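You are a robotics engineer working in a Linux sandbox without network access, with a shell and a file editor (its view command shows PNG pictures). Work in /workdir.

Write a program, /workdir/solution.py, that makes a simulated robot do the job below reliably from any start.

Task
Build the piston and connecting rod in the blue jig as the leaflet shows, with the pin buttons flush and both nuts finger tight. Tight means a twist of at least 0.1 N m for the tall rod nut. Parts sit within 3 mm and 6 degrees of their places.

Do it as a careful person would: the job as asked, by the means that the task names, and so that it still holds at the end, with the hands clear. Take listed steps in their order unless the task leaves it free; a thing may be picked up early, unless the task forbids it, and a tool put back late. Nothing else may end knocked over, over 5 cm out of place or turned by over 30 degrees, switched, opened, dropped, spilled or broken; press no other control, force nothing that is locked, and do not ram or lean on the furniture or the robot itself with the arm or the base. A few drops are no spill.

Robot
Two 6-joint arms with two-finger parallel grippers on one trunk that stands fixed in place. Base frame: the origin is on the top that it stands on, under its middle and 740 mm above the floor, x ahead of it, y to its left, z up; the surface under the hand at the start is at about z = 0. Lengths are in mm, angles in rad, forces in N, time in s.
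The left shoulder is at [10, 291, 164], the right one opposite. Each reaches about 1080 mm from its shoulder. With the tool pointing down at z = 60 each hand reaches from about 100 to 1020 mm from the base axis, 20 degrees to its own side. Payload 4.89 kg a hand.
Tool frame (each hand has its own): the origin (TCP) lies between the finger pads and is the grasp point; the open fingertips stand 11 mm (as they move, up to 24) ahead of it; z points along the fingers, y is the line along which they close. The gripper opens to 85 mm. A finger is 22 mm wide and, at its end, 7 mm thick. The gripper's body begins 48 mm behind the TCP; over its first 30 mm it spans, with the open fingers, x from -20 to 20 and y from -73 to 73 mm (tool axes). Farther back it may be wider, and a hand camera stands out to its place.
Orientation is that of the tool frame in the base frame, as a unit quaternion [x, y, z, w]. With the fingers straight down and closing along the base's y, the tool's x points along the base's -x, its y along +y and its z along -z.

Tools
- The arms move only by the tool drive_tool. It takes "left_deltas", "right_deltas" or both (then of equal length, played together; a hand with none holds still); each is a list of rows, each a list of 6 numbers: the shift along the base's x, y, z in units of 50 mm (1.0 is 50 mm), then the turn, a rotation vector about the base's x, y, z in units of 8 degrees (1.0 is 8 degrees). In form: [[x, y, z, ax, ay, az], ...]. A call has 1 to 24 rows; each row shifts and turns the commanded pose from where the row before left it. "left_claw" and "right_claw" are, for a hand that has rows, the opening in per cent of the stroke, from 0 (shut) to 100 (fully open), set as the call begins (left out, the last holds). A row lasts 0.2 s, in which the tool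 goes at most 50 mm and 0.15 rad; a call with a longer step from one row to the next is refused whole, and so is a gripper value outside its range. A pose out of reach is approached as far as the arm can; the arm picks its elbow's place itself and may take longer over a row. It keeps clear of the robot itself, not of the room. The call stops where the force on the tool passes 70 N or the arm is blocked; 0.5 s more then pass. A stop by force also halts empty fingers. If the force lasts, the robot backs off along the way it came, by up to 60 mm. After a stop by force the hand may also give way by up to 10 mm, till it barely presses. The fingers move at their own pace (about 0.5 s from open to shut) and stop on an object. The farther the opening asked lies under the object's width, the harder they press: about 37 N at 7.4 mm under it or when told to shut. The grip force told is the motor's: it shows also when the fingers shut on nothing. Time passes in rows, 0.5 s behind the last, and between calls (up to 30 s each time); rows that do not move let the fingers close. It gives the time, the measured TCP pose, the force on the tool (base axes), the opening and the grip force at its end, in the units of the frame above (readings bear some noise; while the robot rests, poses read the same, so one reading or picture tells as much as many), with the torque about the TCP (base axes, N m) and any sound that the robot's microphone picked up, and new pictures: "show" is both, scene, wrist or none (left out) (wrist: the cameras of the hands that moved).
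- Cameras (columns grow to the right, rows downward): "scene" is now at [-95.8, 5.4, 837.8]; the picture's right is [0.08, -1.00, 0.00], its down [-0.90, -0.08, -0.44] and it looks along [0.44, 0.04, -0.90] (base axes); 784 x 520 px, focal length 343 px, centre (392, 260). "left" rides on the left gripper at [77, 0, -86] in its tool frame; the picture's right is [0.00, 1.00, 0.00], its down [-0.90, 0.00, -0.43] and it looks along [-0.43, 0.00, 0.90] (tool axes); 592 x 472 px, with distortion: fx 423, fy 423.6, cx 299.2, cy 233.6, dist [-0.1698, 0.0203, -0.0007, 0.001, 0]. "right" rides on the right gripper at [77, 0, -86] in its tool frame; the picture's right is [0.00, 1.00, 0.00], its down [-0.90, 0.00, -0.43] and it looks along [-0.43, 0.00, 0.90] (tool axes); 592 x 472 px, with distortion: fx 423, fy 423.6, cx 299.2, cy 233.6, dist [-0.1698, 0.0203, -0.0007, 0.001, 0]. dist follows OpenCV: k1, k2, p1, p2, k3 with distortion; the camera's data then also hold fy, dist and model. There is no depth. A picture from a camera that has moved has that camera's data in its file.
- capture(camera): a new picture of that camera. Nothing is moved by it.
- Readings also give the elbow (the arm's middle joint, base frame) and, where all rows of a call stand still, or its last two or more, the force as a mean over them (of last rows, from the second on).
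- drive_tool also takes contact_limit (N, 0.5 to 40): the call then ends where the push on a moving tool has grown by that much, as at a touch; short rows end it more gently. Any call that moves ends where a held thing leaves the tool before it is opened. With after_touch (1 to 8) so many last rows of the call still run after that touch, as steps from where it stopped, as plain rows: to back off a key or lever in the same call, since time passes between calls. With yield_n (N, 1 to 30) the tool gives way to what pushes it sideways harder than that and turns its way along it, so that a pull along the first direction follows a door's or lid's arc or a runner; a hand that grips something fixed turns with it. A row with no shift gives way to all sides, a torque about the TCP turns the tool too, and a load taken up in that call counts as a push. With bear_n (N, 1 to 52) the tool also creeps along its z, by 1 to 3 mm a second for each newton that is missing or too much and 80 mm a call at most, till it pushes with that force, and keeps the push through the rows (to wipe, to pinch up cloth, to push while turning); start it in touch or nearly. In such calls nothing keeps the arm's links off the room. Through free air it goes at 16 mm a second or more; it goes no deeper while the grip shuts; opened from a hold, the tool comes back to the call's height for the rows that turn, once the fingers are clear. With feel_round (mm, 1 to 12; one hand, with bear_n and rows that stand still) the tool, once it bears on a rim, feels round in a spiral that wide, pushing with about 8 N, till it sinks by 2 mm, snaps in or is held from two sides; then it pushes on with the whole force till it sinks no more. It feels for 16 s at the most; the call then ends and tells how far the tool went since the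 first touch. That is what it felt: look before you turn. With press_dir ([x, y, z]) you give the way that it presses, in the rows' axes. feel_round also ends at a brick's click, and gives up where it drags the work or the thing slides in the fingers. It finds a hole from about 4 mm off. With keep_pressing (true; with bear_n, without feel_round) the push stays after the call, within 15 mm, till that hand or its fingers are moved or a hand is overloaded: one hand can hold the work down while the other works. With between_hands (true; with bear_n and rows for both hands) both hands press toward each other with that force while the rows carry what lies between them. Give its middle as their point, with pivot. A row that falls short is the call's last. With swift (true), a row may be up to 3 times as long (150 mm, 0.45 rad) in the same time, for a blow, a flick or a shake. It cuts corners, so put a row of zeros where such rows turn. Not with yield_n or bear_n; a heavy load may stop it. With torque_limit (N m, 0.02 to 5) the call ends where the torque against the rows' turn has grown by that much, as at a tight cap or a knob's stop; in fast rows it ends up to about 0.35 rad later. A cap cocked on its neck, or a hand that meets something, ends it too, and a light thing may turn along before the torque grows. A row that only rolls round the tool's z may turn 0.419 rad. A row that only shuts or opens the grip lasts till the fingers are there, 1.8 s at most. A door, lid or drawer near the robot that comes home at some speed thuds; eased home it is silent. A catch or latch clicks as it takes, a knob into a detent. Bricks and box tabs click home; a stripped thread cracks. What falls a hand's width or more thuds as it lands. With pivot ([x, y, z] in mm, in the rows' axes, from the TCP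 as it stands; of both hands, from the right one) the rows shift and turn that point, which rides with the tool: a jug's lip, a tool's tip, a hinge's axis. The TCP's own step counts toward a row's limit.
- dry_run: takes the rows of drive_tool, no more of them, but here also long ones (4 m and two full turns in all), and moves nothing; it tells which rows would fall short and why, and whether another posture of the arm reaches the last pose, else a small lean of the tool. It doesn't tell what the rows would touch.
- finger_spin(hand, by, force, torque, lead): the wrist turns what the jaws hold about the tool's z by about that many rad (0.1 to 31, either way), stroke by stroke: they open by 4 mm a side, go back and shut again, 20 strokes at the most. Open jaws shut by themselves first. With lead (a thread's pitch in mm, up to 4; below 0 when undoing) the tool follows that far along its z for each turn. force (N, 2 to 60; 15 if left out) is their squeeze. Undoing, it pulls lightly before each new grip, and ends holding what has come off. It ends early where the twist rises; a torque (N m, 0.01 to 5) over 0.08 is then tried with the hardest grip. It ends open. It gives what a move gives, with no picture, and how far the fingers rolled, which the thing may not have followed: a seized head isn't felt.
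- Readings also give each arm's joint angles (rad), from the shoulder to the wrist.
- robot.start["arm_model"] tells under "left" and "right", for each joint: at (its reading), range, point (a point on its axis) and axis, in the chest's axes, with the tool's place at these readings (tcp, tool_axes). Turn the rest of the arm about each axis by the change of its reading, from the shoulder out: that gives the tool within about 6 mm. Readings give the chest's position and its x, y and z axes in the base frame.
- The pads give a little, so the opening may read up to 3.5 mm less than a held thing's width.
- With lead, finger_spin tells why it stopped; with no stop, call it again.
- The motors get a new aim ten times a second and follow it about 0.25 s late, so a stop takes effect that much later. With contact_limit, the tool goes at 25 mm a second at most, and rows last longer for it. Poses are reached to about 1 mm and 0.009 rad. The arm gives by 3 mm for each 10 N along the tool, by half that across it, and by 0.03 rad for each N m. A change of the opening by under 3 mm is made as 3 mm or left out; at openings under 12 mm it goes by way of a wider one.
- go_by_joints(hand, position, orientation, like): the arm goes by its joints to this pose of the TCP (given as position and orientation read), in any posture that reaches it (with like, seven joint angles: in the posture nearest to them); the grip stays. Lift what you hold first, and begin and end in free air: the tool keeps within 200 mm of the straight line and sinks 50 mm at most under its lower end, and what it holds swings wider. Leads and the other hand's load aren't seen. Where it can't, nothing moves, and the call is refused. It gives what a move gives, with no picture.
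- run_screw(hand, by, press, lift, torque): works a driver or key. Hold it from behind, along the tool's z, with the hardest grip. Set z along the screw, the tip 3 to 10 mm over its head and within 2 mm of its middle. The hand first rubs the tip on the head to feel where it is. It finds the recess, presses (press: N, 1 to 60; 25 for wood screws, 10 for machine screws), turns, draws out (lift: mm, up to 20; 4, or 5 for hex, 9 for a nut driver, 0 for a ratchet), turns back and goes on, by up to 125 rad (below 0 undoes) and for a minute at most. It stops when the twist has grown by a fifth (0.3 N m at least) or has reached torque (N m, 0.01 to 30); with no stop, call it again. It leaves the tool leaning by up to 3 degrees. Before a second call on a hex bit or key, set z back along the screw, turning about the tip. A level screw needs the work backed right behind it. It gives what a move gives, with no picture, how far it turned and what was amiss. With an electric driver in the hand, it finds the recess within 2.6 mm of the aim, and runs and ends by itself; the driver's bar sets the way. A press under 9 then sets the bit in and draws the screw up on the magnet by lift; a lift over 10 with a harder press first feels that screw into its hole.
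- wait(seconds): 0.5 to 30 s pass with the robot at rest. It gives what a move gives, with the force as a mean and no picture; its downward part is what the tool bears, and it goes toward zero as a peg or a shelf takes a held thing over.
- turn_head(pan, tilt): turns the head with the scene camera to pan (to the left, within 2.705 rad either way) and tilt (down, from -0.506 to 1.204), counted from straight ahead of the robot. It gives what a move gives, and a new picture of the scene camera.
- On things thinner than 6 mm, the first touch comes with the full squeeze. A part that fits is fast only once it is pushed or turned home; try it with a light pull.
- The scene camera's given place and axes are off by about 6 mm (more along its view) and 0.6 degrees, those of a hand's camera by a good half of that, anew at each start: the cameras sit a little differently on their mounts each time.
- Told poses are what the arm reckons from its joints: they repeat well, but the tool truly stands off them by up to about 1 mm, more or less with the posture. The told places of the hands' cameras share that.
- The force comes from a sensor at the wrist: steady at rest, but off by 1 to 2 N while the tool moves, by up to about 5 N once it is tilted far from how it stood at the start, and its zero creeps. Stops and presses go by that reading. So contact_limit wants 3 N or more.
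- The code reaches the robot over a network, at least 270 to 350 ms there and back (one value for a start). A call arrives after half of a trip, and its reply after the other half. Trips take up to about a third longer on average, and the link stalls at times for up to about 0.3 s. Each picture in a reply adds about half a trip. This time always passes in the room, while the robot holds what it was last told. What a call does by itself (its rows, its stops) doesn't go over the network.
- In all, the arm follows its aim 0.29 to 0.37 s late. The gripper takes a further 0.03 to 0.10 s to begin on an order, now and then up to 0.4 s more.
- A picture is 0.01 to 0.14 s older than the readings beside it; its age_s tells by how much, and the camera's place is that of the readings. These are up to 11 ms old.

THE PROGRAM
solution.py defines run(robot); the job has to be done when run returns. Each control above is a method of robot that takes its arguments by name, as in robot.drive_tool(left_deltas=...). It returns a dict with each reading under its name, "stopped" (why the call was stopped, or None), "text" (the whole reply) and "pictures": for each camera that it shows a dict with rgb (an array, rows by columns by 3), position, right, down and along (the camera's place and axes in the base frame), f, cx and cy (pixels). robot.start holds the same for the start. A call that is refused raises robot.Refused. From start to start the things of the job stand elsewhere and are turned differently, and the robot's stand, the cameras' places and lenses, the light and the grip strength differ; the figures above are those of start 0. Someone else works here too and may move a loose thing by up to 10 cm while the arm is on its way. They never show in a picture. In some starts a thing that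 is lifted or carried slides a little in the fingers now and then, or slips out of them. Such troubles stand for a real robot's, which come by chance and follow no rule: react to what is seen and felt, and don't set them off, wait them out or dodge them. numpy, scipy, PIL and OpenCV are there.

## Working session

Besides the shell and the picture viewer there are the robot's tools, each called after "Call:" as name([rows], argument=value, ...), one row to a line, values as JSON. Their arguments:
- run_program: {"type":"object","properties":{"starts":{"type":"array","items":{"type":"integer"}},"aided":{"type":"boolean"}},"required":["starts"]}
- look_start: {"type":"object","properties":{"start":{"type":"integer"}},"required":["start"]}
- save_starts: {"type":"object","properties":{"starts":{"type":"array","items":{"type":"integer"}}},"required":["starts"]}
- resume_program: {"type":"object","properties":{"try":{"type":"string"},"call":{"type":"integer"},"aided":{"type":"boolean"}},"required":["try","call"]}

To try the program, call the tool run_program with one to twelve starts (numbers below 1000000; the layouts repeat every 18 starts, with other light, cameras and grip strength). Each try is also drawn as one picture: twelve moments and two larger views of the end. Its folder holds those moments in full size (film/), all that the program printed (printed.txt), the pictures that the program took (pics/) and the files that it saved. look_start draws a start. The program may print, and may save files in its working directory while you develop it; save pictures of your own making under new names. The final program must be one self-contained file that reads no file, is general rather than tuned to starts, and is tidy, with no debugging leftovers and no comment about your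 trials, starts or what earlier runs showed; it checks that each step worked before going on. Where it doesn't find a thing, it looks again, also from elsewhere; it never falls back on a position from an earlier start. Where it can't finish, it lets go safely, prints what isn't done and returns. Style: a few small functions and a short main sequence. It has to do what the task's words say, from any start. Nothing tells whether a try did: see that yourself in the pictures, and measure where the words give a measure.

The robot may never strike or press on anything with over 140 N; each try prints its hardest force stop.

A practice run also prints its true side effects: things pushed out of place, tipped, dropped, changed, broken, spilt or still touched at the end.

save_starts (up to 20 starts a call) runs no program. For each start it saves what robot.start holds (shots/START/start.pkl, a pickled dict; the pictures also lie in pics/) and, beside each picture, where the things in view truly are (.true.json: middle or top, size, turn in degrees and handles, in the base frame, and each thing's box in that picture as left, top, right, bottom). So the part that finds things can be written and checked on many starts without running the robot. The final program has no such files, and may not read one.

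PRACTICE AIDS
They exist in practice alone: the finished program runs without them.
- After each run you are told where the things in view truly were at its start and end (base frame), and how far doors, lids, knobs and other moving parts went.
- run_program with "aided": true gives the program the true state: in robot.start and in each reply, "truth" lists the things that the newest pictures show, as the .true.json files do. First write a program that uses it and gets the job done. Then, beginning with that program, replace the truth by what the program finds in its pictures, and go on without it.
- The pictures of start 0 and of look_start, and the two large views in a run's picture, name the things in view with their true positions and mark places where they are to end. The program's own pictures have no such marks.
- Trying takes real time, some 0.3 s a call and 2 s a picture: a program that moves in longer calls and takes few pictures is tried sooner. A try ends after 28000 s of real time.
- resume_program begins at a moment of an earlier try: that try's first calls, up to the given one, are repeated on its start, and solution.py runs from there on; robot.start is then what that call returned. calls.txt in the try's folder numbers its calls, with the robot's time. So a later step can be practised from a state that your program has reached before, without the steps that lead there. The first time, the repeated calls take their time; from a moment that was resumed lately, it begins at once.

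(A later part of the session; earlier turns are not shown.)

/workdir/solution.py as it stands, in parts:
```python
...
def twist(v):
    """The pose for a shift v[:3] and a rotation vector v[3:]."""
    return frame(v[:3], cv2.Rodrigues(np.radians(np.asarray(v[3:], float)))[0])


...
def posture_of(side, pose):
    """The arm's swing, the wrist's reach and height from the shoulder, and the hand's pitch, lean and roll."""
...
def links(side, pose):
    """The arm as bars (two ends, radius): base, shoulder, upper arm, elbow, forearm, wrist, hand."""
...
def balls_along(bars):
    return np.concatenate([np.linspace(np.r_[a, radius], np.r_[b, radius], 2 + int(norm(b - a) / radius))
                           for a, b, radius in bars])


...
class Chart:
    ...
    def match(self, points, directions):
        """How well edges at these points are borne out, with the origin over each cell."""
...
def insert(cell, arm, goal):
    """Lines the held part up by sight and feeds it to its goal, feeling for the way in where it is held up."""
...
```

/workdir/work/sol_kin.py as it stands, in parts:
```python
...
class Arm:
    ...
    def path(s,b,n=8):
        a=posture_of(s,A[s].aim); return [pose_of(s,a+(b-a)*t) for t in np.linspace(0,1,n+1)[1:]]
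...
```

```bash
cd /workdir; cat src/70_job* src/90_main* src/dev.py src/build.sh
```

```text
# ---------------------------------------------------------------- taking and putting

UP, OUT, FAR_SIDE = np.array([0.0, 0, 1]), np.array([0.0, -1, 0]), turn("z", 180)
NUT_DROP, THREAD_PITCH = 5.9, 1.25

# Where each part is let go, in the jig's frame, and the way from there to where it sets out.
SEATS = {
    "piston": (shift(z=JIG_FLOOR), 122 * UP),
    "rod": (shift(z=SPLIT_LEVEL), 107 * UP),
    "pin": (shift(0, -21, PIN_LEVEL), 42 * OUT),
    "first button": (shift(0, -32.5, PIN_LEVEL), 26 * OUT),
    "second button": (FAR_SIDE @ shift(0, -32.5, PIN_LEVEL), -26 * OUT),
    "lower shell": (shift(z=SPLIT_LEVEL), 70 * UP),
    "gauge": (shift(z=SPLIT_LEVEL), 62 * UP),
    "upper shell": (shift(z=SPLIT_LEVEL) @ turn("y", 180), 46 * UP),
    "cap": (shift(z=SPLIT_LEVEL), 46 * UP),
    "first nut": (shift(STUD_X, 0, SPLIT_LEVEL + STUD_TOP - NUT_DROP) @ turn("z", 30), 19 * UP),
    "second nut": (shift(-STUD_X, 0, SPLIT_LEVEL + STUD_TOP - NUT_DROP) @ turn("z", 30), 19 * UP),
}
IN_THE_BORE = ("pin", "first button", "second button")


def goal_of(cell, name):
    jig, (seat, way) = cell.things["jig"], SEATS[name]
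    return Goal(jig @ seat, jig[:3, :3] @ way, ["piston"] if name in IN_THE_BORE else ["jig"] + cell.built, 0)


def sits_at(name, pose, seat):
    kind, limits = kind_of(name), (7, 15) if name in IN_THE_BORE else (2.5, 5)
    for same in SYMMETRIES[kind]:
        step = step_between(np.eye(4), inv(seat @ same) @ pose)
        if kind in ROUND_ABOUT:
            step[3 + ROUND_ABOUT[kind]] = 0
        if kind == "nut":
            step[2] -= np.clip(step[2], -8, 0)
        if norm(step[:3]) < limits[0] and norm(step[3:]) < limits[1]:
            return True
    return False


def confirm(cell, name, view):
    """Fits a part anew in a close view, by way of its holder if it is in one. Raises a setback if it is gone."""
    for thing in ([KEPT[name][0]] if name in cell.kept else []) + [name]:
        shape, pose = cell.shape(thing), cell.things[thing]
        cover = cell.solid(without=[thing] + cell.parts_in(thing))
        spread = (0.7, 0.7, 0.2, 0.01, 0.01, 1.5) if thing in cell.kept else (3, 3, 0.3, 0.01, 0.01, 6)
        pose, quality = refit(shape, pose, [view], spread, cover, level_pivot(shape, pose), LEVEL, 5)
        note("confirm", thing, inv(cell.things[thing]) @ pose, quality)  # dev
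        if quality < 0.33:
            cell.forget(thing)
            raise Setback(f"the {thing} is not where it was")
        cell.place(thing, pose)


def take(cell, name, goals, arms):
    """Picks a part up so that it can go to one of the goals. Gives the arm, or None if there is no such grasp."""
    for arm, grasp, goal in islice(plans(cell, name, goals, arms), 20):
        tool, end = cell.things[name] @ grasp.pose, goal.pose @ grasp.pose
        then = [tool, raised(tool, 280), frame(goal.way) @ end, end]
        if travel(cell, arm, tool @ shift(z=-HOVER), grasp.opening, then):
            break
    else:
        return None
    note("take", name, arm.side, grasp.pose, grasp.opening, grasp.cost, tilts([cell.things[name], goal.pose], [grasp.pose]).ravel())  # dev
    arm.exit = arm.aim
    confirm(cell, name, cell.look(arm))
    part, tool = cell.things[name], cell.things[name] @ grasp.pose
    cell.forget(name)
    arm.settle(tool @ shift(z=-HOVER))
    arm.move([tool], 5, contact_limit=9)
    arm.settle(tool)
    arm.set_jaws(0)
    if abs(arm.width - grasp.width) > 2.4:
        arm.set_jaws(grasp.opening)
        raise Setback(f"the fingers missed the {name}")
    arm.holds, arm.grip, arm.exit = name, grasp.pose, None
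    stuck_in = kind_of(name) == "button" and part[2, 3] > 30
    way_out = frame(part[:3, :3] @ OUT * 18) @ tool if stuck_in else shift(z=15) @ tool
    arm.move([way_out], 4, contact_limit=20)
    return arm


def check_hold(cell, arm):
    """Raises a setback if the part has left the fingers."""
    if arm.holds is not None and arm.width < 8:
        name, arm.holds = arm.holds, None
        cell.last_seen[name] = arm.pose @ inv(arm.grip)
        raise Setback(f"the {name} slipped out of the fingers")


def grip_seen(cell, arm, view):
    """The grip on the held part as the hand's own camera shows it, for the part may have slid.

    The picture tells little along the line of sight, so there the slide is taken to be downward."""
    shape, held, pivot = shape_of(arm.holds), view.tool @ inv(arm.grip), arm.grip @ shift(z=18)
    pose, quality = max((refit(shape, shift(z=-drop) @ held, [view], (1.5, 0.2, 1.5, 0.7, 3, 0.7), cell.solid(), pivot,
                               view.tool[:3, [0, 2]].T, 6) for drop in (0, 10)), key=lambda result: result[1])
    was, now = apply(held, middle(shape)), apply(pose, middle(shape))
    sight, weights = unit(now - view.eye), np.array([4, 4, 0.04])
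    depth = (was - now) * weights @ sight / (sight * weights @ sight + (arm.width / 60) ** 2)
    note("in hand", arm.holds, step_between(held @ pivot, pose @ pivot), "->", now + depth * sight - was, quality)  # dev
    return inv(frame(depth * sight) @ pose) @ view.tool if quality > 0.25 else arm.grip


def sighted(cell, view, guides, held=Shape()):
    """The shift from where the guides are known to be to where this view has them."""
    if not guides:
        return np.eye(4)
    error, quality = refit(cell.solid(guides), np.eye(4), [view], (1.5, 1.5, 0.3, 0.01, 0.01, 2.5),
                           cell.solid(without=guides) + held, frame(cell.things[guides[0]][:3, 3]), LEVEL, 3)
    note("sighted", guides[0], inv(cell.things[guides[0]]) @ error @ cell.things[guides[0]], quality)  # dev
    return error if quality > 0.25 else np.eye(4)


def inspect(cell, arm, name, goal):
    """Notes where a part that was just let go is seen, or that it is not seen near its goal."""
    view, shape = cell.look(arm), shape_of(name)
    cell.forget(name)
    view.pose = inv(sighted(cell, view, goal.guides, shape.at(goal.pose))) @ view.pose
    pose, quality = fit(shape, goal.pose, [view], (1, 1, 1, 2, 2, 2), cell.solid(), pivot=frame(middle(shape)))
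    note("inspect", name, inv(goal.pose) @ pose, quality)  # dev
    cell.last_seen[name] = goal.pose
    if quality > 0.3:
        cell.place(name, pose)


def insert(cell, arm, goal):
    """Lines the held part up by sight and feeds it to its goal, feeling for the way in where it is held up."""
    def short():
        return (arm.pose - end)[:3, 3] @ way

    way = unit(goal.way)
    for _ in range(3):
        check_hold(cell, arm)
        view = cell.look(arm)
        arm.grip = grip_seen(cell, arm, view)
        if putting_cost(cell.room(arm, None), goal, arm.grip, arm.width, -1.5) == np.inf:
            raise Setback(f"the {arm.holds} has slid too far in the fingers")
        end = sighted(cell, view, goal.guides, shape_of(arm.holds).at(view.tool @ inv(arm.grip))) @ goal.pose @ arm.grip
        end = disturbed(cell, end, way, goal)  # dev
        arm.exit = frame(goal.way) @ end
        arm.settle(arm.exit)
        arm.glide([shift(z=-10 * way[2]) @ end], 4, contact_limit=8)
        note("insert", arm.holds, short(), arm.reading[arm.side + "_force"])  # dev
        check_hold(cell, arm)
        if goal.guides and short() > 2:
            arm.drive([arm.aim] * 2, bear_n=8, feel_round=3, press_dir=(-way).tolist())
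            note("felt", short(), step_between(end, arm.pose), arm.reading[arm.side + "_force"], arm.reading["text"].split("head pan")[-1][20:])  # dev
            check_hold(cell, arm)
        if short() < 2 or not goal.guides:
            return
        arm.back_off()
    raise Setback(f"the {arm.holds} does not go in")


def put(cell, arm, goals):
    """Brings the held part to one of the goals and lets it go. Tells whether any was within reach."""
    for goal in islice(placings(cell, arm, goals), 10):
        end = goal.pose @ arm.grip
        if travel(cell, arm, frame(goal.way) @ end, then=[end]):
            break
    else:
        return False
    insert(cell, arm, goal)
    name, arm.holds, arm.exit = arm.holds, None, arm.aim @ shift(z=-HOVER)
    cell.last_seen[name] = goal.pose
    arm.set_jaws(arm.width + SPARE)
    arm.back_off()
    inspect(cell, arm, name, goal)
    return True


def know(cell, name):
    """Finds a part again if its place is not known."""
    if name not in cell.things and name in cell.kept:
        find(cell, KEPT[name][0], [])
    elif name not in cell.things:
        haunts = [goal_of(cell, name).pose, cell.last_seen[name]]
        if name in KEPT and KEPT[name][0] in cell.things:
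            haunts.append(cell.things[KEPT[name][0]] @ KEPT[name][1])
        find(cell, name, [], haunts)


def lost(cell, name):
    """Notes that a part is not where it was built in, and gives the setback for that."""
    cell.built.remove(name)
    cell.forget(name)
    return Setback(f"the {name} is not in its place")


def is_seated(cell, name):
    if name in cell.things and name not in cell.built and sits_at(name, cell.things[name], goal_of(cell, name).pose):
        cell.place(name, goal_of(cell, name).pose)
        cell.built.append(name)
    return name in cell.built


def fetch(cell, name, arms, prepare):
    """Picks a part up for its seat if one of the arms can, else in order to set it down where it can be taken better."""
    goal, arm = goal_of(cell, name), None
    if any(plans(cell, name, [goal], arms)):
        prepare()
        arm = take(cell, name, [goal], arms)
    if arm is None:
        recover(cell)
        arm = take(cell, name, spare_goals(cell, name, goal), cell.arms)
    if arm is None:
        cell.forget(name)
        raise Setback(f"the {name} cannot be taken")
    return arm


def install(cell, name, arms=None, prepare=lambda: None):
    """Brings a part to its seat, or else to where it can be taken better. Tells whether it is seated."""
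    goal, arms = goal_of(cell, name), arms or cell.arms
    arm = next((arm for arm in cell.arms if arm.holds == name), None)
    if arm is None:
        know(cell, name)
        if is_seated(cell, name):
            return True
        arm = fetch(cell, name, arms, prepare)
    if arm in arms and any(placings(cell, arm, [goal])):
        prepare()
    if not (arm in arms and put(cell, arm, [goal]) or put(cell, arm, spare_goals(cell, name, goal))):
        raise Setback(f"there is nowhere to put the {name}")
    return is_seated(cell, name)


# ---------------------------------------------------------------- pin and buttons

FLUSH, PUSH_OPENING = 26.5, 6


def arm_beside(cell, side):
    """The arm on the jig's near side (-1), where the pin board is, or on its far side (1)."""
    return cell.arms[int(cell.things["jig"][1, 1] * side < 0)]


def press(cell, side):
    """Pushes along the bore till the fingertips, a little apart, rest on its rim. The hand stays there."""
    def tool(y, style):
        return cell.things["jig"] @ turn("z", 90 + 90 * side) @ shift(0, -y, PIN_LEVEL - 1) @ style

    def tightness(style):
        return 4 * room.crowding([tool(y, style) for y in (60, 45, 34)], PUSH_OPENING, 2)

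    arm = arm_beside(cell, side)
    if arm.busy:
        return
    room, edge = cell.room(arm, without=IN_THE_BORE), DOWN @ shift(11, 0, -tip_reach(PUSH_OPENING))
    styles = by_cost((abs(tilt - 28) + abs(lean) + flip / 4,
                      turn("y", lean) @ turn("z", 90) @ turn("y", -tilt) @ edge @ turn("z", flip))
                     for tilt, lean, flip in product((15, 22, 30, 45), (0, -25, 25), (0, 180)))
    for style, in cheapest(styles, tightness):
        if travel(cell, arm, tool(60, style), PUSH_OPENING, [tool(FLUSH, style)]):
            break
    else:
        raise Setback(f"the {arm.side} hand cannot reach the bore")
    arm.exit, arm.busy = tool(60, style), True
    arm.settle(arm.exit)
    arm.glide([tool(FLUSH - 3, style)], 2, contact_limit=8)
    proud = (inv(cell.things["jig"]) @ (arm.pose - tool(FLUSH, style)))[1, 3] * side
    note("press", side, style, proud, arm.reading[arm.side + "_force"], arm.reading["stopped"] is not None)  # dev
    if proud > 3:
        raise Setback(f"something stands {proud:.0f} mm out of the bore")


def fit_pin(cell):
    if not install(cell, "pin"):
        return False
    press(cell, -1)
    cell.place("pin", cell.things["jig"] @ shift(z=PIN_LEVEL))
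    arm_beside(cell, -1).back_off()
    return True


def shows_brass(view, pose):
    """Whether the view has a button's face at this pose, as yellower than the piston above it."""
    patch = np.mgrid[-3:4, 0:1, -4:3].reshape(3, -1).T
    face, wall = (view.sample(view.project(apply(pose, patch + (0, 0, z)))[None])[0].mean(0) for z in (0, 15))
    note("brass", face, wall)  # dev
    return face[0] * wall[2] > 1.5 * wall[0] * face[2]


def fit_buttons(cell):
    """One hand holds the first button in while the other fits the second, as they slide along with the pin."""
    near, far = arm_beside(cell, -1), arm_beside(cell, 1)
    if not (install(cell, "first button") and install(cell, "second button", [far], lambda: press(cell, -1))):
        return False
    press(cell, -1)
    press(cell, 1)
    for name, arm, side in (("second button", far, FAR_SIDE), ("first button", near, UPRIGHT)):
        arm.back_off()
        arm.set_jaws(40)
        cell.place(name, cell.things["jig"] @ side @ shift(0, -FLUSH, PIN_LEVEL))
        if not shows_brass(cell.look(arm), cell.things[name]):
            raise lost(cell, name)
    return True


# ---------------------------------------------------------------- nuts

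NUT_SEAT, TIP_LEVEL, NUT_OPENING, STROKE, TWIST = SPLIT_LEVEL + CAP_SEAT, 181.6, 17, 240, 0.17


def over(stud, yaw, level=TIP_LEVEL):
    """The tool's pose over a stud, with the fingertips at this level."""
    return frame((*stud[:2, 3], level), stud[:3, :3]) @ turn("z", yaw) @ DOWN @ shift(z=-tip_reach(13))


def roll(arm, stud, opening, start, end, levels):
    """Sets the jaws and rolls the hand about the stud, with the tips at one level before, two on the way, one after."""
    way = np.linspace((start, levels[1]), (end, levels[2]), 2 + int(abs(end - start) / 22))
    steps = [(start, levels[0])] * 2 + list(way) + [(end, levels[3])]
    return arm.drive([over(stud, *step) for step in steps], opening, torque_limit=0.3)


def nut_height(cell, name, view, stud):
    """How far a nut stands over its seat."""
    seat = frame((*stud[:2, 3], NUT_SEAT))
    pose, quality = max((fit(SHAPES["nut"], seat @ shift(z=z) @ turn("z", yaw), [view], (0.3, 0.3, 1.5, 0.3, 0.3, 8),
                             cell.solid(without=[name])) for z, yaw in product((0, 2.5, 5, 7.5), (0, 20, 40))),
                        key=lambda result: result[1])
    note("nut height", inv(seat) @ pose, quality)  # dev
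    if quality < 0.3:
        raise lost(cell, name)
    cell.place(name, pose)
    return pose[2, 3] - NUT_SEAT


def hand_over(cell, name, stud):
    """Brings a hand over a nut so that it can roll through a whole stroke. Gives the arm and its yaw."""
    def unease(arm, yaw):
        middle_roll = abs(posture_of(arm.side, over(stud, yaw - STROKE / 2))[5])
        sweep = [over(stud, yaw - angle, 200) for angle in range(0, STROKE + 1, 40)]
        return middle_roll + rooms[arm].crowding(sweep, 25, -50) if middle_roll < 50 else np.inf

    rooms = {arm: cell.room(arm, without=[name]) for arm in cell.arms}
    starts = by_cost((3 * effort(arm, stud[:3, 3]), arm, yaw) for arm in cell.arms for yaw in range(30, 360, 60))
    for arm, yaw in cheapest(starts, unease):
        if travel(cell, arm, over(stud, yaw, 222), 24, [over(stud, yaw - angle) for angle in (0, 120, 240)]):
            return arm, yaw
    raise Setback(f"no hand can turn the {name}")


def tighten(cell, name):
    """Runs a nut down in long strokes, then twists it tight in short ones, which keep the fingers off the cap."""
    goal = goal_of(cell, name)
    arm, yaw = hand_over(cell, name, goal.pose @ turn("z", -30))
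    view, guides = cell.look(arm), [part for part in goal.guides if part != name]
    stud = sighted(cell, view, guides, cell.solid([name])) @ goal.pose @ turn("z", -30)
    lead = THREAD_PITCH * STROKE / 360
    strokes = int((nut_height(cell, name, view, stud) - 0.4) / lead)
    low, top, high = TIP_LEVEL, TIP_LEVEL + lead, TIP_LEVEL + 6
    arm.exit = over(stud, yaw, 222)
    arm.settle(arm.exit)
    arm.set_jaws(NUT_OPENING + 1)
    arm.move([over(stud, yaw, top)], 5, contact_limit=9)
    for _ in range(strokes):
        if (roll(arm, stud, 0, yaw, yaw - STROKE, (top, top, low, low))
                or roll(arm, stud, NUT_OPENING, yaw - STROKE, yaw, (low, high, high, top))):
            raise Setback(f"the {name} binds")
    start = yaw - (yaw - 30) % 180
    roll(arm, stud, NUT_OPENING, yaw, start, (high, high, high, low))
    arm.exit = over(stud, start, 222)
    for _ in range(12):
        arm.reading = cell.robot.finger_spin(hand=arm.side, by=np.pi / 3, force=20, torque=TWIST, lead=THREAD_PITCH)
        arm.aim, arm.opening, tight = arm.pose, arm.width, "rose to the torque" in (arm.reading["stopped"] or "")
        note("spin", inv(stud) @ arm.pose @ DOWN, arm.reading["text"].split("head pan")[-1][20:].replace("\n", "; "))  # dev
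        arm.move([over(stud, start)])
        if tight:
            break
    arm.back_off()
    view = cell.look(arm)
    return nut_height(cell, name, view, sighted(cell, view, guides, cell.solid([name])) @ goal.pose) < 1.5 and tight


def fit_nut(cell, name):
    return install(cell, name) and tighten(cell, name)


# ---------------------------------------------------------------- the job

def recover(cell):
    for arm in cell.arms:
        with suppress(Setback):
            check_hold(cell, arm)
        if arm.holds is None and arm.opening == 0:
            arm.set_jaws(arm.width + 4)
        arm.back_off()


def persist(cell, step, *parts):
    """Repeats a step until it tells that it is done."""
    for _ in range(12):
        try:
            if step(cell, *parts):
                return
        except (Setback, cell.robot.Refused) as setback:
            print("Setback:", setback)
            note("SETBACK", setback)  # dev
            recover(cell)
    raise Unfinished("all attempts failed")


def clear_hands(cell):
    """Sets down what is still held and parks both arms."""
    for arm in cell.arms:
        if arm.holds is not None and not put(cell, arm, spare_goals(cell, arm.holds, goal_of(cell, arm.holds))):
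            return False
    for arm in sorted(cell.arms, key=lambda arm: -arm.aim[2, 3]):
        park(cell, arm)
    return True


def run(robot):
    cell = Cell(robot)
    steps = [("finding the things", survey), ("piston", install, "piston"), ("rod", install, "rod"),
             ("pin", fit_pin), ("pin buttons", fit_buttons),
             *((part, install, part) for part in ("lower shell", "gauge", "upper shell", "cap")),
             *((nut, fit_nut, nut) for nut in ("first nut", "second nut")),
             ("pressing the buttons flush again", fit_buttons)]
    steps = resumed(cell, steps)  # dev
    try:
        while steps:
            checkpoint(cell, steps)  # dev
            persist(cell, *steps[0][1:])
            steps.pop(0)
    except Unfinished as reason:
        print(f"Stopped, as {reason}. Not done: {', '.join(step[0] for step in steps)}.")
        note("UNFINISHED", reason)  # dev
        recover(cell)
    try:
        persist(cell, clear_hands)
    except Unfinished:
        print("The hands could not be taken clear.")


import pickle, os, time, traceback
LOG = []
STATE = dict(t=0, calls=0, pics=0, robot=None)
def fmt(a):
    if isinstance(a, np.ndarray) and a.shape == (4, 4):
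        return "[%.1f %.1f %.1f | %.1f %.1f %.1f]" % tuple(step_between(np.eye(4), a))
    if isinstance(a, (np.ndarray, list, tuple)) and len(a) and not isinstance(a[0], str):
        return "(" + " ".join("%.2f" % x if abs(x) < 1 else "%.1f" % x for x in np.ravel(a)) + ")"
    if isinstance(a, (float, np.floating)):
        return "%.2f" % a
    return str(a)[:300]
def note(*args):
    with open("log.txt", "a") as f:
        f.write("%6.1f " % STATE["t"] + " ".join(fmt(a) for a in args) + "\n")
def watch(arm, poses, limits):
    r = arm.reading; STATE["t"] = r["t"]
    with open("moves.txt", "a") as f:
        f.write("%6.1f %s n%d %s miss %s F %s w %.1f %s %s\n" % (r["t"], arm.side, len(poses), fmt(arm.pose), fmt(step_between(poses[-1], arm.pose)), fmt(r[arm.side + "_force"]), arm.width, limits or "", r["stopped"] or ""))
    if r["stopped"] and not limits:
        note("STOP", arm.side, arm.pose, r["stopped"])
    extra = [k for k in r if "sound" in k or "heard" in k or "micro" in k]
    if extra:
        note("SOUND", [str(r[k]) for k in extra])
TRUE_NAME = dict(piston="new piston", rod="connecting rod", pin="gudgeon pin", button="pin button", shell="bearing shell", gauge="crankpin gauge", cap="rod cap", nut="tall rod nut")
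DISTURB = dict(size=0.0, done=set())
def disturbed(cell, end, way, goal):
    name = [a.holds for a in cell.arms if a.holds][0]
    seed = int(abs(cell.robot.start["left_position"][0] * 10))
    if not goal.guides or name in DISTURB["done"] or not DISTURB["size"] or seed % 3:
        return end
    DISTURB["done"].add(name)
    v = np.random.default_rng(seed + len(DISTURB["done"])).normal(size=3)
    v = unit(v - way * (v @ way)) * DISTURB["size"]
    note("disturbed", v)
    return frame(v) @ end
def keep(view, arm, cell, reply):
    STATE["pics"] += 1
    truth, extra = reply.get("truth") or [], []
    if arm.holds:
        at = apply(view.tool @ inv(arm.grip), middle(shape_of(arm.holds)))
        same = [t for t in truth if t["name"] == TRUE_NAME[kind_of(arm.holds)] and "centre" in t]
        if same:
            t = min(same, key=lambda t: norm(t["centre"] - at))
            extra = ["TRUE-belief", t["centre"] - at, "tilt", t["tilt"], "yaw", t["yaw"]]
    elif arm.busy or "second button" in cell.built and arm.width < 45:
        extra = [(t["name"][-6:], t["centre"][1]) for t in truth if t["name"] in ("new piston", "gudgeon pin", "pin button") and "centre" in t]
        extra = [str(extra)] if extra else []
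    note("pic", STATE["pics"], arm.side, *extra)
    os.makedirs("views", exist_ok=True)
    meta = {k: v for k, v in view.__dict__.items() if k not in ("image", "field", "blind")}
    pickle.dump(dict(meta=meta, truth=truth, things=dict(cell.things), holds=arm.holds, grip=arm.grip, side=arm.side, kept=list(cell.kept), built=list(cell.built),
                     poses={a.side: a.pose for a in cell.arms}), open("views/%03d.pkl" % STATE["pics"], "wb"))
def checkpoint(cell, steps):
    note("=====", steps[0][0], "cpu", time.process_time())
    state = dict(left=len(steps), t=STATE["t"], things=cell.things, last_seen=cell.last_seen, kept=cell.kept, built=cell.built,
                 arms=[{k: v for k, v in arm.__dict__.items() if k not in ("robot", "reading")} for arm in cell.arms])
    pickle.dump(state, open("state%02d.pkl" % len(steps), "wb"))
RESUME = None
def resumed(cell, steps):
    if RESUME is None:
        return steps
    state = pickle.loads(RESUME)
    cell.things, cell.last_seen, cell.kept, cell.built = state["things"], state["last_seen"], state["kept"], state["built"]
    reading = cell.robot.wait(seconds=0.5)
    for arm, saved in zip(cell.arms, state["arms"]):
        arm.__dict__.update(saved); arm.reading = reading
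    return steps[-state["left"]:]
#!/bin/sh
# usage: build.sh dev [state.pkl to resume from] | final
cd /workdir/src
if [ "$1" = final ]; then cat [1-9]*.py | grep -v '# dev$' > ../solution.py
else cat [1-9]*.py dev.py > ../solution.py
  [ -n "$2" ] && python3 -c "print('RESUME =', repr(open('/workdir/$2','rb').read()))" >> ../solution.py
fi
cd ..; python3 -c "import solution" && wc -l solution.py
```

```bash
cd /workdir; ls runs/019_start1 runs/019_start1/film | head -60; cat runs/019_start1/log.txt | cut -c1-220 | head -40; cat runs/019_start1/moves.txt | cut -c1-260 | head -20; cat work/exp10.py
```

```text
runs/019_start1:
calls.txt
film
film.png
log.txt
moves.txt
pics
printed.txt
solution.py
views

runs/019_start1/film:
00_0s.png
01_40s.png
02_81s.png
03_123s.png
04_191s.png
05_270s.png
06_378s.png
07_534s.png
08_736s.png
09_865s.png
10_1013s.png
11_1126s.png
   7.4 pic 1 right
  11.2 pic 2 right
  14.9 pic 3 right
  19.7 pic 4 right
  19.7 jig [179.0 -24.8 0.0 | -0.0 -0.0 -0.0] 0.48
  26.3 pic 5 right
  30.9 pic 6 right
  35.6 pic 7 right
  39.7 pic 8 right
  39.7 set up right [178.9 -29.3 -0.4 | -0.0 -0.0 0.0] (0.00 0.00 0.36)
  39.7 locate rack [20.9 -158.4 0.0 | -0.0 0.0 176.8] 0.71
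  59.6 pic 9 left
  64.2 pic 10 left
  64.2 fault left left hand would fall short: row 5, 6 (row 5: the arm would meet the other arm; short by 6.0 mm and 0.105 rad; no clear posture reaches the last pose f
  74.3 pic 11 left
  83.9 pic 12 left
  83.9 set up left [176.1 -28.8 -0.6 | -0.0 -0.0 -0.0] (2.8 -0.46 0.63)
  90.0 pic 13 left
  93.4 STOP left [126.0 265.9 325.5 | -149.2 -85.7 -19.8] stopped in row 9 (left hand): the arm was blocked; the commanded pose is now the measured one
  93.4 SETBACK the left arm did not get there (stopped in row 9 (left hand): the arm was blocked; the commanded pose is now the measured one)
  98.4 pic 14 left
 102.4 pic 15 left
 105.9 pic 16 left
 109.7 pic 17 left
 109.7 jig [176.6 -29.3 3.6 | -0.0 0.0 0.4] 0.49
 117.8 pic 18 left
 122.6 pic 19 left
 127.2 pic 20 left
 136.6 pic 21 left
 136.6 set up left [175.9 -29.1 -0.7 | -0.0 0.0 0.0] (0.00 0.00 0.72)
 136.6 locate rack [18.5 -157.5 0.0 | -0.0 -0.0 176.7] 0.76
 159.6 pic 22 right
 164.3 pic 23 right
 169.0 pic 24 right
 172.9 pic 25 right
 172.9 set up right [179.0 -29.2 -0.4 | -0.0 0.0 0.0] (-3.1 0.13 0.36)
 179.3 pic 26 right
 182.7 STOP right [128.3 -264.4 326.5 | 148.9 -85.7 19.0] stopped in row 9 (right hand): the arm was blocked; the commanded pose is now the measured one
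 182.7 SETBACK the right arm did not get there (stopped in row 9 (right hand): the arm was blocked; the commanded pose is now the measured one)
 187.2 pic 27 right
   2.6 left n9 [474.9 245.0 522.0 | 8.6 179.7 0.4] miss (0.09 0.47 0.00 0.22 -0.13 0.12) F (0.00 -1.2 0.40) w 85.1  
   5.3 right n1 [530.4 -182.9 387.2 | 0.0 180.0 0.0] miss (0.00 0.00 0.00 0.00 0.00 0.00) F (0.00 -0.10 -0.20) w 85.1  
   7.4 right n6 [442.2 -109.9 326.7 | -0.2 -164.9 -0.2] miss (0.08 0.10 -0.30 0.10 0.06 -0.13) F (1.0 -0.70 1.0) w 85.1  
  11.2 right n10 [155.3 -84.6 326.7 | 42.9 -159.9 5.5] miss (0.16 -0.66 -0.30 0.12 -0.10 0.03) F (0.40 -0.20 0.40) w 85.1  
  14.9 right n9 [136.3 155.1 327.4 | 83.3 -144.2 11.1] miss (0.24 -0.04 0.40 -0.13 0.06 0.06) F (0.10 -0.70 0.10) w 85.1  
  19.7 right n14 [434.6 83.8 327.3 | -42.7 -159.8 -5.3] miss (-0.54 -0.14 0.30 -0.19 0.04 0.10) F (0.60 0.20 0.40) w 85.1  
  26.3 right n11 [179.2 59.0 308.6 | 119.2 119.2 -15.8] miss (0.20 0.40 -0.03 -0.11 0.00 0.00) F (-0.20 -0.80 0.20) w 85.1  
  30.9 right n14 [185.8 -25.3 321.7 | -0.0 -175.0 0.2] miss (0.10 -0.54 -0.45 -0.11 0.04 0.00) F (0.40 -0.40 0.20) w 85.1  
  35.6 right n14 [178.9 -107.5 309.4 | -119.1 119.5 15.5] miss (-0.10 0.63 0.77 -0.13 -0.06 -0.17) F (0.50 0.00 0.50) w 85.1  
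  39.7 right n10 [212.6 -44.0 319.2 | -172.5 46.5 7.7] miss (-0.11 0.22 -0.13 -0.12 0.14 -0.15) F (-0.10 -0.40 0.30) w 85.1  
  54.6 right n24 [510.0 -441.7 522.2 | 31.1 177.2 0.4] miss (0.10 -0.55 0.16 0.21 -0.15 0.08) F (0.10 0.30 0.00) w 85.1  
  56.0 left n1 [475.1 245.0 521.9 | 8.6 179.8 0.4] miss (0.25 0.23 -0.10 0.12 0.05 0.06) F (-0.10 -0.80 0.30) w 85.1  
  59.6 left n13 [179.3 54.2 308.6 | 119.6 119.3 -16.0] miss (0.39 0.11 -0.03 0.05 0.30 -0.20) F (0.60 0.40 0.40) w 85.1  
  64.2 left n14 [185.4 -29.4 321.7 | -0.2 -175.2 0.5] miss (-0.21 -0.12 -0.45 -0.35 -0.19 -0.10) F (-0.60 0.10 0.50) w 85.1  
  70.2 right n20 [-39.5 -859.3 521.9 | 155.7 90.3 0.0] miss (-0.55 0.09 -0.14 0.00 -0.00 0.26) F (0.30 -0.10 0.00) w 85.1  
  74.3 left n14 [179.6 -112.2 308.8 | -119.4 119.0 15.8] miss (0.69 0.45 0.17 0.11 -0.02 0.16) F (-1.6 -0.50 1.2) w 85.1  
  81.1 left n24 [208.7 -32.0 314.7 | -130.7 -118.0 3.0] miss (-0.37 -0.37 -0.33 -0.03 -0.12 -0.27) F (-0.90 -0.50 0.90) w 85.1  
  83.9 left n9 [213.2 -9.9 319.7 | 172.4 46.5 -7.1] miss (0.58 -0.08 0.37 0.10 -0.23 0.16) F (-0.30 -0.60 0.10) w 85.1  
  90.0 left n11 [364.0 285.3 327.4 | -148.7 -85.4 -19.2] miss (0.03 0.48 0.43 -0.13 0.22 -0.24) F (-1.1 -1.8 0.50) w 85.1  
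  93.4 left n10 [126.0 265.9 325.5 | -149.2 -85.7 -19.8] miss (42.0 -18.9 -1.5 -0.55 -0.42 -0.34) F (-1.1 -0.90 1.0) w 85.1  stopped in row 9 (left hand): the arm was blocked; the commanded pose is now the measured one

def run(robot):
    cell = Cell(robot)
    persist(cell, survey)
    checkpoint(cell, [("piston",)] * 11)
    name = min(("first nut", "second nut"), key=lambda n: cell.things[n][2, 2])
    place = apply(cell.things[name], (0, 0, 8))
    note("lying", name, cell.things[name])
    for distance, yaw, slant in ((220, 0, 0), (220, 90, 35), (220, -90, 35), (220, 60, 50), (220, -60, 50), (220, 120, 45), (220, -120, 45), (220, 0, 35), (170, 90, 50), (170, -90, 50)):
        try:
            for v in look_at(cell, place, distance, yaw, slant):
                note("view", distance, yaw, slant, v.eye - place)
        except Setback as e:
            note("SETBACK", e); recover(cell)
```

View /workdir/runs/019_start1/film.png

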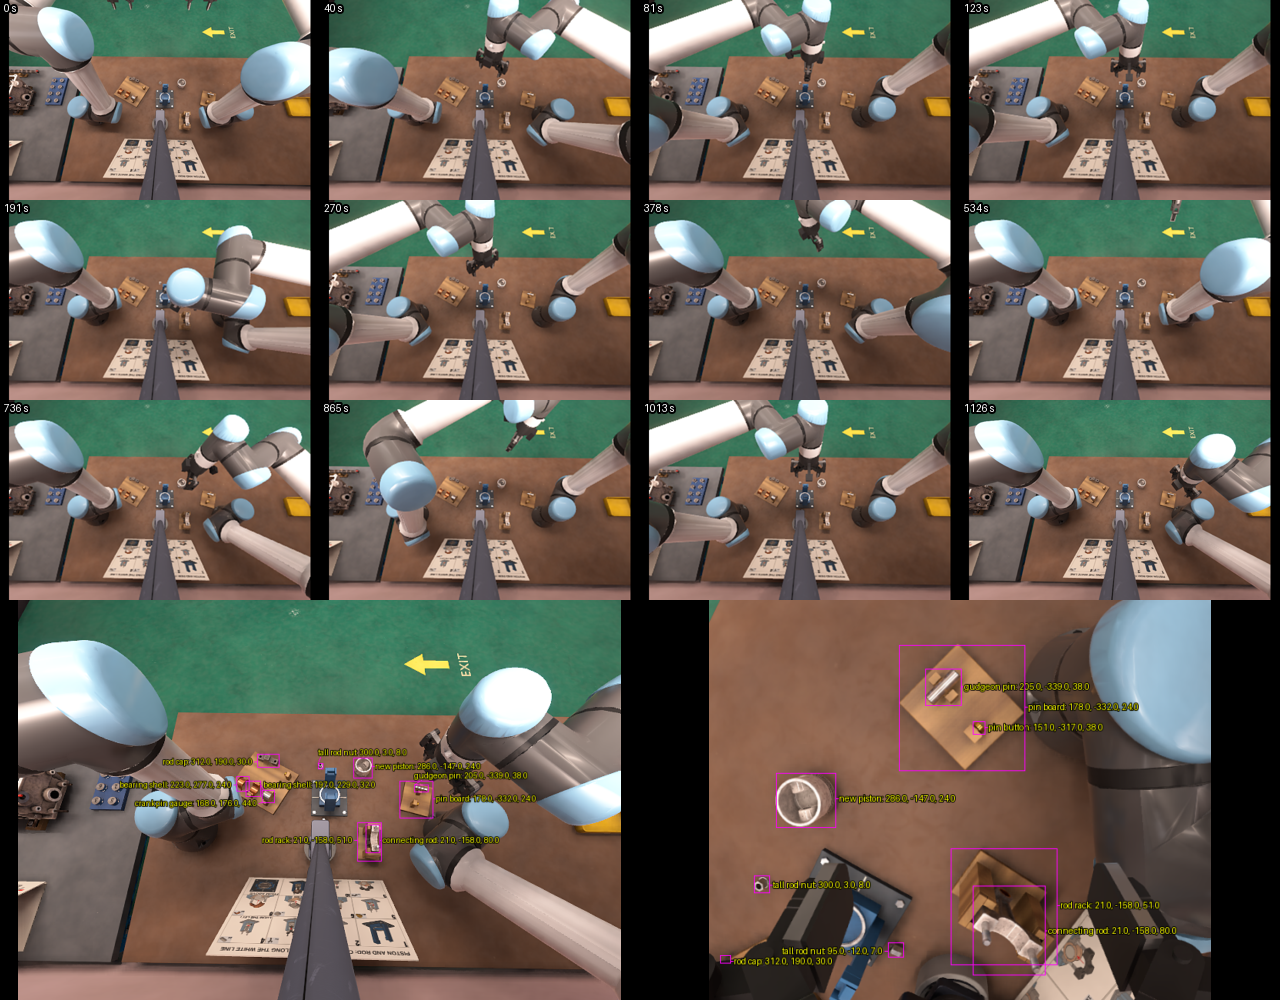

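```bash
cd /workdir; grep -n "STOP" runs/019_start1/log.txt | cut -c1-200 | head -30; grep -n "blocked" runs/019_start1/calls.txt | head -5 | cut -c1-600; head -30 runs/019_start1/printed.txt | cut -c1-300; src/build.sh dev; cat > work/t_wall.py <<'E'
import sys; sys.path.insert(0,'/workdir')
from solution import *
import re
for l in open('runs/019_start1/moves.txt'):
    m=re.match(r'\s*([\d.]+) (\w+) n\d+ \[(.*?) \| (.*?)\]',l)
    side=m[2]; v=[float(x) for x in (m[3]+' '+m[4]).split()]
    P=twist(v); bars=links(side,P); b=balls_along(bars[2:])
    i=np.argmin(b[:,0]-b[:,3])
    if b[i,0]-b[i,3]<-230 or 'blocked' in l: print(m[1],side,np.round(posture_of(side,P)),np.round(b[i]),round(b[i,0]-b[i,3]),'BLOCKED' if 'blocked' in l else '')
E
python3 work/t_wall.py | head -50
```

```text
19:  93.4 STOP left [126.0 265.9 325.5 | -149.2 -85.7 -19.8] stopped in row 9 (left hand): the arm was blocked; the commanded pose is now the measured one
38: 182.7 STOP right [128.3 -264.4 326.5 | 148.9 -85.7 19.0] stopped in row 9 (right hand): the arm was blocked; the commanded pose is now the measured one
75: 280.6 STOP left [115.9 269.1 325.8 | -148.8 -85.8 -19.6] stopped in row 9 (left hand): the arm was blocked (upper arm on something outside); the commanded pose is now the measured one
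94: 371.9 STOP right [127.9 -264.3 326.4 | 149.1 -85.9 19.6] stopped in row 9 (right hand): the arm was blocked; the commanded pose is now the measured one
131: 467.7 STOP left [108.2 272.4 326.0 | -148.9 -85.5 -19.2] stopped in row 9 (left hand): the arm was blocked; the commanded pose is now the measured one
150: 561.7 STOP right [123.8 -265.3 327.6 | 149.4 -85.1 19.4] stopped in row 9 (right hand): the arm was blocked (upper arm on something outside); the commanded pose is now the measured one
187: 659.8 STOP left [119.3 267.8 326.4 | -148.9 -86.0 -19.2] stopped in row 9 (left hand): the arm was blocked; the commanded pose is now the measured one
206: 749.6 STOP right [126.3 -265.4 325.8 | 149.0 -85.6 19.4] stopped in row 9 (right hand): the arm was blocked; the commanded pose is now the measured one
243: 848.6 STOP left [123.0 266.7 326.5 | -148.9 -86.0 -19.4] stopped in row 9 (left hand): the arm was blocked; the commanded pose is now the measured one
262: 939.8 STOP right [124.8 -266.0 325.9 | 148.7 -86.1 19.8] stopped in row 9 (right hand): the arm was blocked; the commanded pose is now the measured one
299:1036.2 STOP left [101.4 275.7 326.7 | -148.6 -85.9 -19.6] stopped in row 10 (left hand): the arm was blocked (upper arm on something outside); the commanded pose is now the measured one
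318:1125.5 STOP right [127.7 -264.4 326.6 | 149.2 -85.7 19.8] stopped in row 9 (right hand): the arm was blocked; the commanded pose is now the measured one
Setback: the left arm did not get there (stopped in row 9 (left hand): the arm was blocked; the commanded pose is now the measured one)
Setback: the right arm did not get there (stopped in row 9 (right hand): the arm was blocked; the commanded pose is now the measured one)
Setback: the left arm did not get there (stopped in row 9 (left hand): the arm was blocked (upper arm on something outside); the commanded po)
Setback: the right arm did not get there (stopped in row 9 (right hand): the arm was blocked; the commanded pose is now the measured one)
Setback: the left arm did not get there (stopped in row 9 (left hand): the arm was blocked; the commanded pose is now the measured one)
Setback: the right arm did not get there (stopped in row 9 (right hand): the arm was blocked (upper arm on something outside); the commanded p)
Setback: the left arm did not get there (stopped in row 9 (left hand): the arm was blocked; the commanded pose is now the measured one)
Setback: the right arm did not get there (stopped in row 9 (right hand): the arm was blocked; the commanded pose is now the measured one)
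Setback: the left arm did not get there (stopped in row 9 (left hand): the arm was blocked; the commanded pose is now the measured one)
Setback: the right arm did not get there (stopped in row 9 (right hand): the arm was blocked; the commanded pose is now the measured one)
Setback: the left arm did not get there (stopped in row 10 (left hand): the arm was blocked (upper arm on something outside); the commanded p)
Setback: the right arm did not get there (stopped in row 9 (right hand): the arm was blocked; the commanded pose is now the measured one)
Traceback (most recent call last):
  File "solution.py", line 1822, in run
    persist(cell, survey)
    ~~~~~~~^^^^^^^^^^^^^^
  File "solution.py", line 1716, in persist
    raise Unfinished("all attempts failed")
<run_path>.Unfinished: all attempts failed
1818 solution.py
35.6 right [-36. 144. 364.  -9. -12. -53.] [-222. -453.  509.   60.] -282 
59.6 left [-44. 199. 361. -10. -11. -45.] [-174.  455.  543.   60.] -234 
93.4 left [-41.  60. 399.   2.  15. -79.] [-268.  523.  449.   60.] -328 BLOCKED
117.8 left [-45. 200. 364. -10. -10. -44.] [-173.  458.  543.   60.] -233 
169.0 right [-35. 138. 363.  -9. -12. -54.] [-227. -454.  505.   60.] -287 
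182.7 right [-40.  63. 401.   3.  14. -79.] [-267. -517.  452.   60.] -327 BLOCKED
224.3 right [-35. 135. 363.  -9. -12. -54.] [-229. -453.  503.   60.] -289 
245.8 left [-44. 199. 360. -10. -11. -45.] [-174.  456.  543.   60.] -234 
280.6 left [-43.  56. 401.   3.  15. -77.] [-267.  534.  446.   60.] -327 BLOCKED
303.3 left [-45. 198. 364. -11. -10. -44.] [-175.  459.  542.   60.] -235 
358.4 right [-35. 137. 363.  -9. -12. -54.] [-227. -454.  505.   60.] -287 
371.9 right [-41.  62. 400.   2.  15. -79.] [-267. -520.  451.   60.] -327 BLOCKED
412.5 right [-35. 136. 363.  -9. -12. -54.] [-228. -453.  504.   60.] -288 
433.7 left [-44. 198. 360. -10. -11. -45.] [-175.  455.  542.   60.] -235 
467.7 left [-43.  50. 402.   3.  14. -77.] [-269.  540.  442.   60.] -329 BLOCKED
495.1 left [-45. 196. 364. -11. -11. -44.] [-176.  459.  541.   60.] -236 
547.4 right [-35. 137. 363.  -9. -12. -54.] [-227. -454.  505.   60.] -287 
561.7 right [-41.  61. 402.   3.  14. -79.] [-267. -524.  450.   60.] -327 BLOCKED
603.1 right [-35. 136. 363.  -9. -12. -54.] [-229. -454.  503.   60.] -289 
625.4 left [-44. 198. 360. -11. -11. -45.] [-175.  457.  543.   60.] -235 
659.8 left [-42.  57. 401.   3.  14. -78.] [-269.  528.  447.   60.] -329 BLOCKED
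683.2 left [-45. 198. 364. -11. -10. -44.] [-175.  460.  542.   60.] -235 
735.8 right [-35. 137. 363.  -9. -12. -54.] [-227. -453.  505.   60.] -287 
749.6 right [-41.  62. 400.   3.  14. -79.] [-267. -521.  451.   60.] -327 BLOCKED
791.2 right [-35. 136. 363.  -9. -12. -54.] [-229. -454.  503.   60.] -289 
814.2 left [-44. 198. 360. -11. -11. -45.] [-176.  455.  542.   60.] -236 
848.6 left [-41.  59. 401.   3.  14. -78.] [-268.  524.  449.   60.] -328 BLOCKED
872.7 left [-45. 197. 365. -11. -11. -45.] [-176.  459.  542.   60.] -236 
926.5 right [-35. 136. 363.  -9. -13. -54.] [-228. -452.  504.   60.] -288 
939.8 right [-41.  61. 400.   3.  15. -78.] [-267. -524.  450.   60.] -327 BLOCKED
980.9 right [-35. 135. 363.  -9. -12. -54.] [-229. -454.  503.   60.] -289 
1002.0 left [-44. 199. 360. -11. -11. -45.] [-174.  457.  543.   60.] -234 
1036.2 left [-45.  46. 403.   4.  14. -75.] [-268.  550.  439.   60.] -328 BLOCKED
1059.8 left [-45. 196. 364. -11. -11. -44.] [-176.  459.  541.   60.] -236 
1111.9 right [-35. 137. 363.  -9. -12. -54.] [-227. -453.  505.   60.] -287 
1125.5 right [-41.  62. 400.   2.  15. -79.] [-267. -521.  451.   60.] -327 BLOCKED
```

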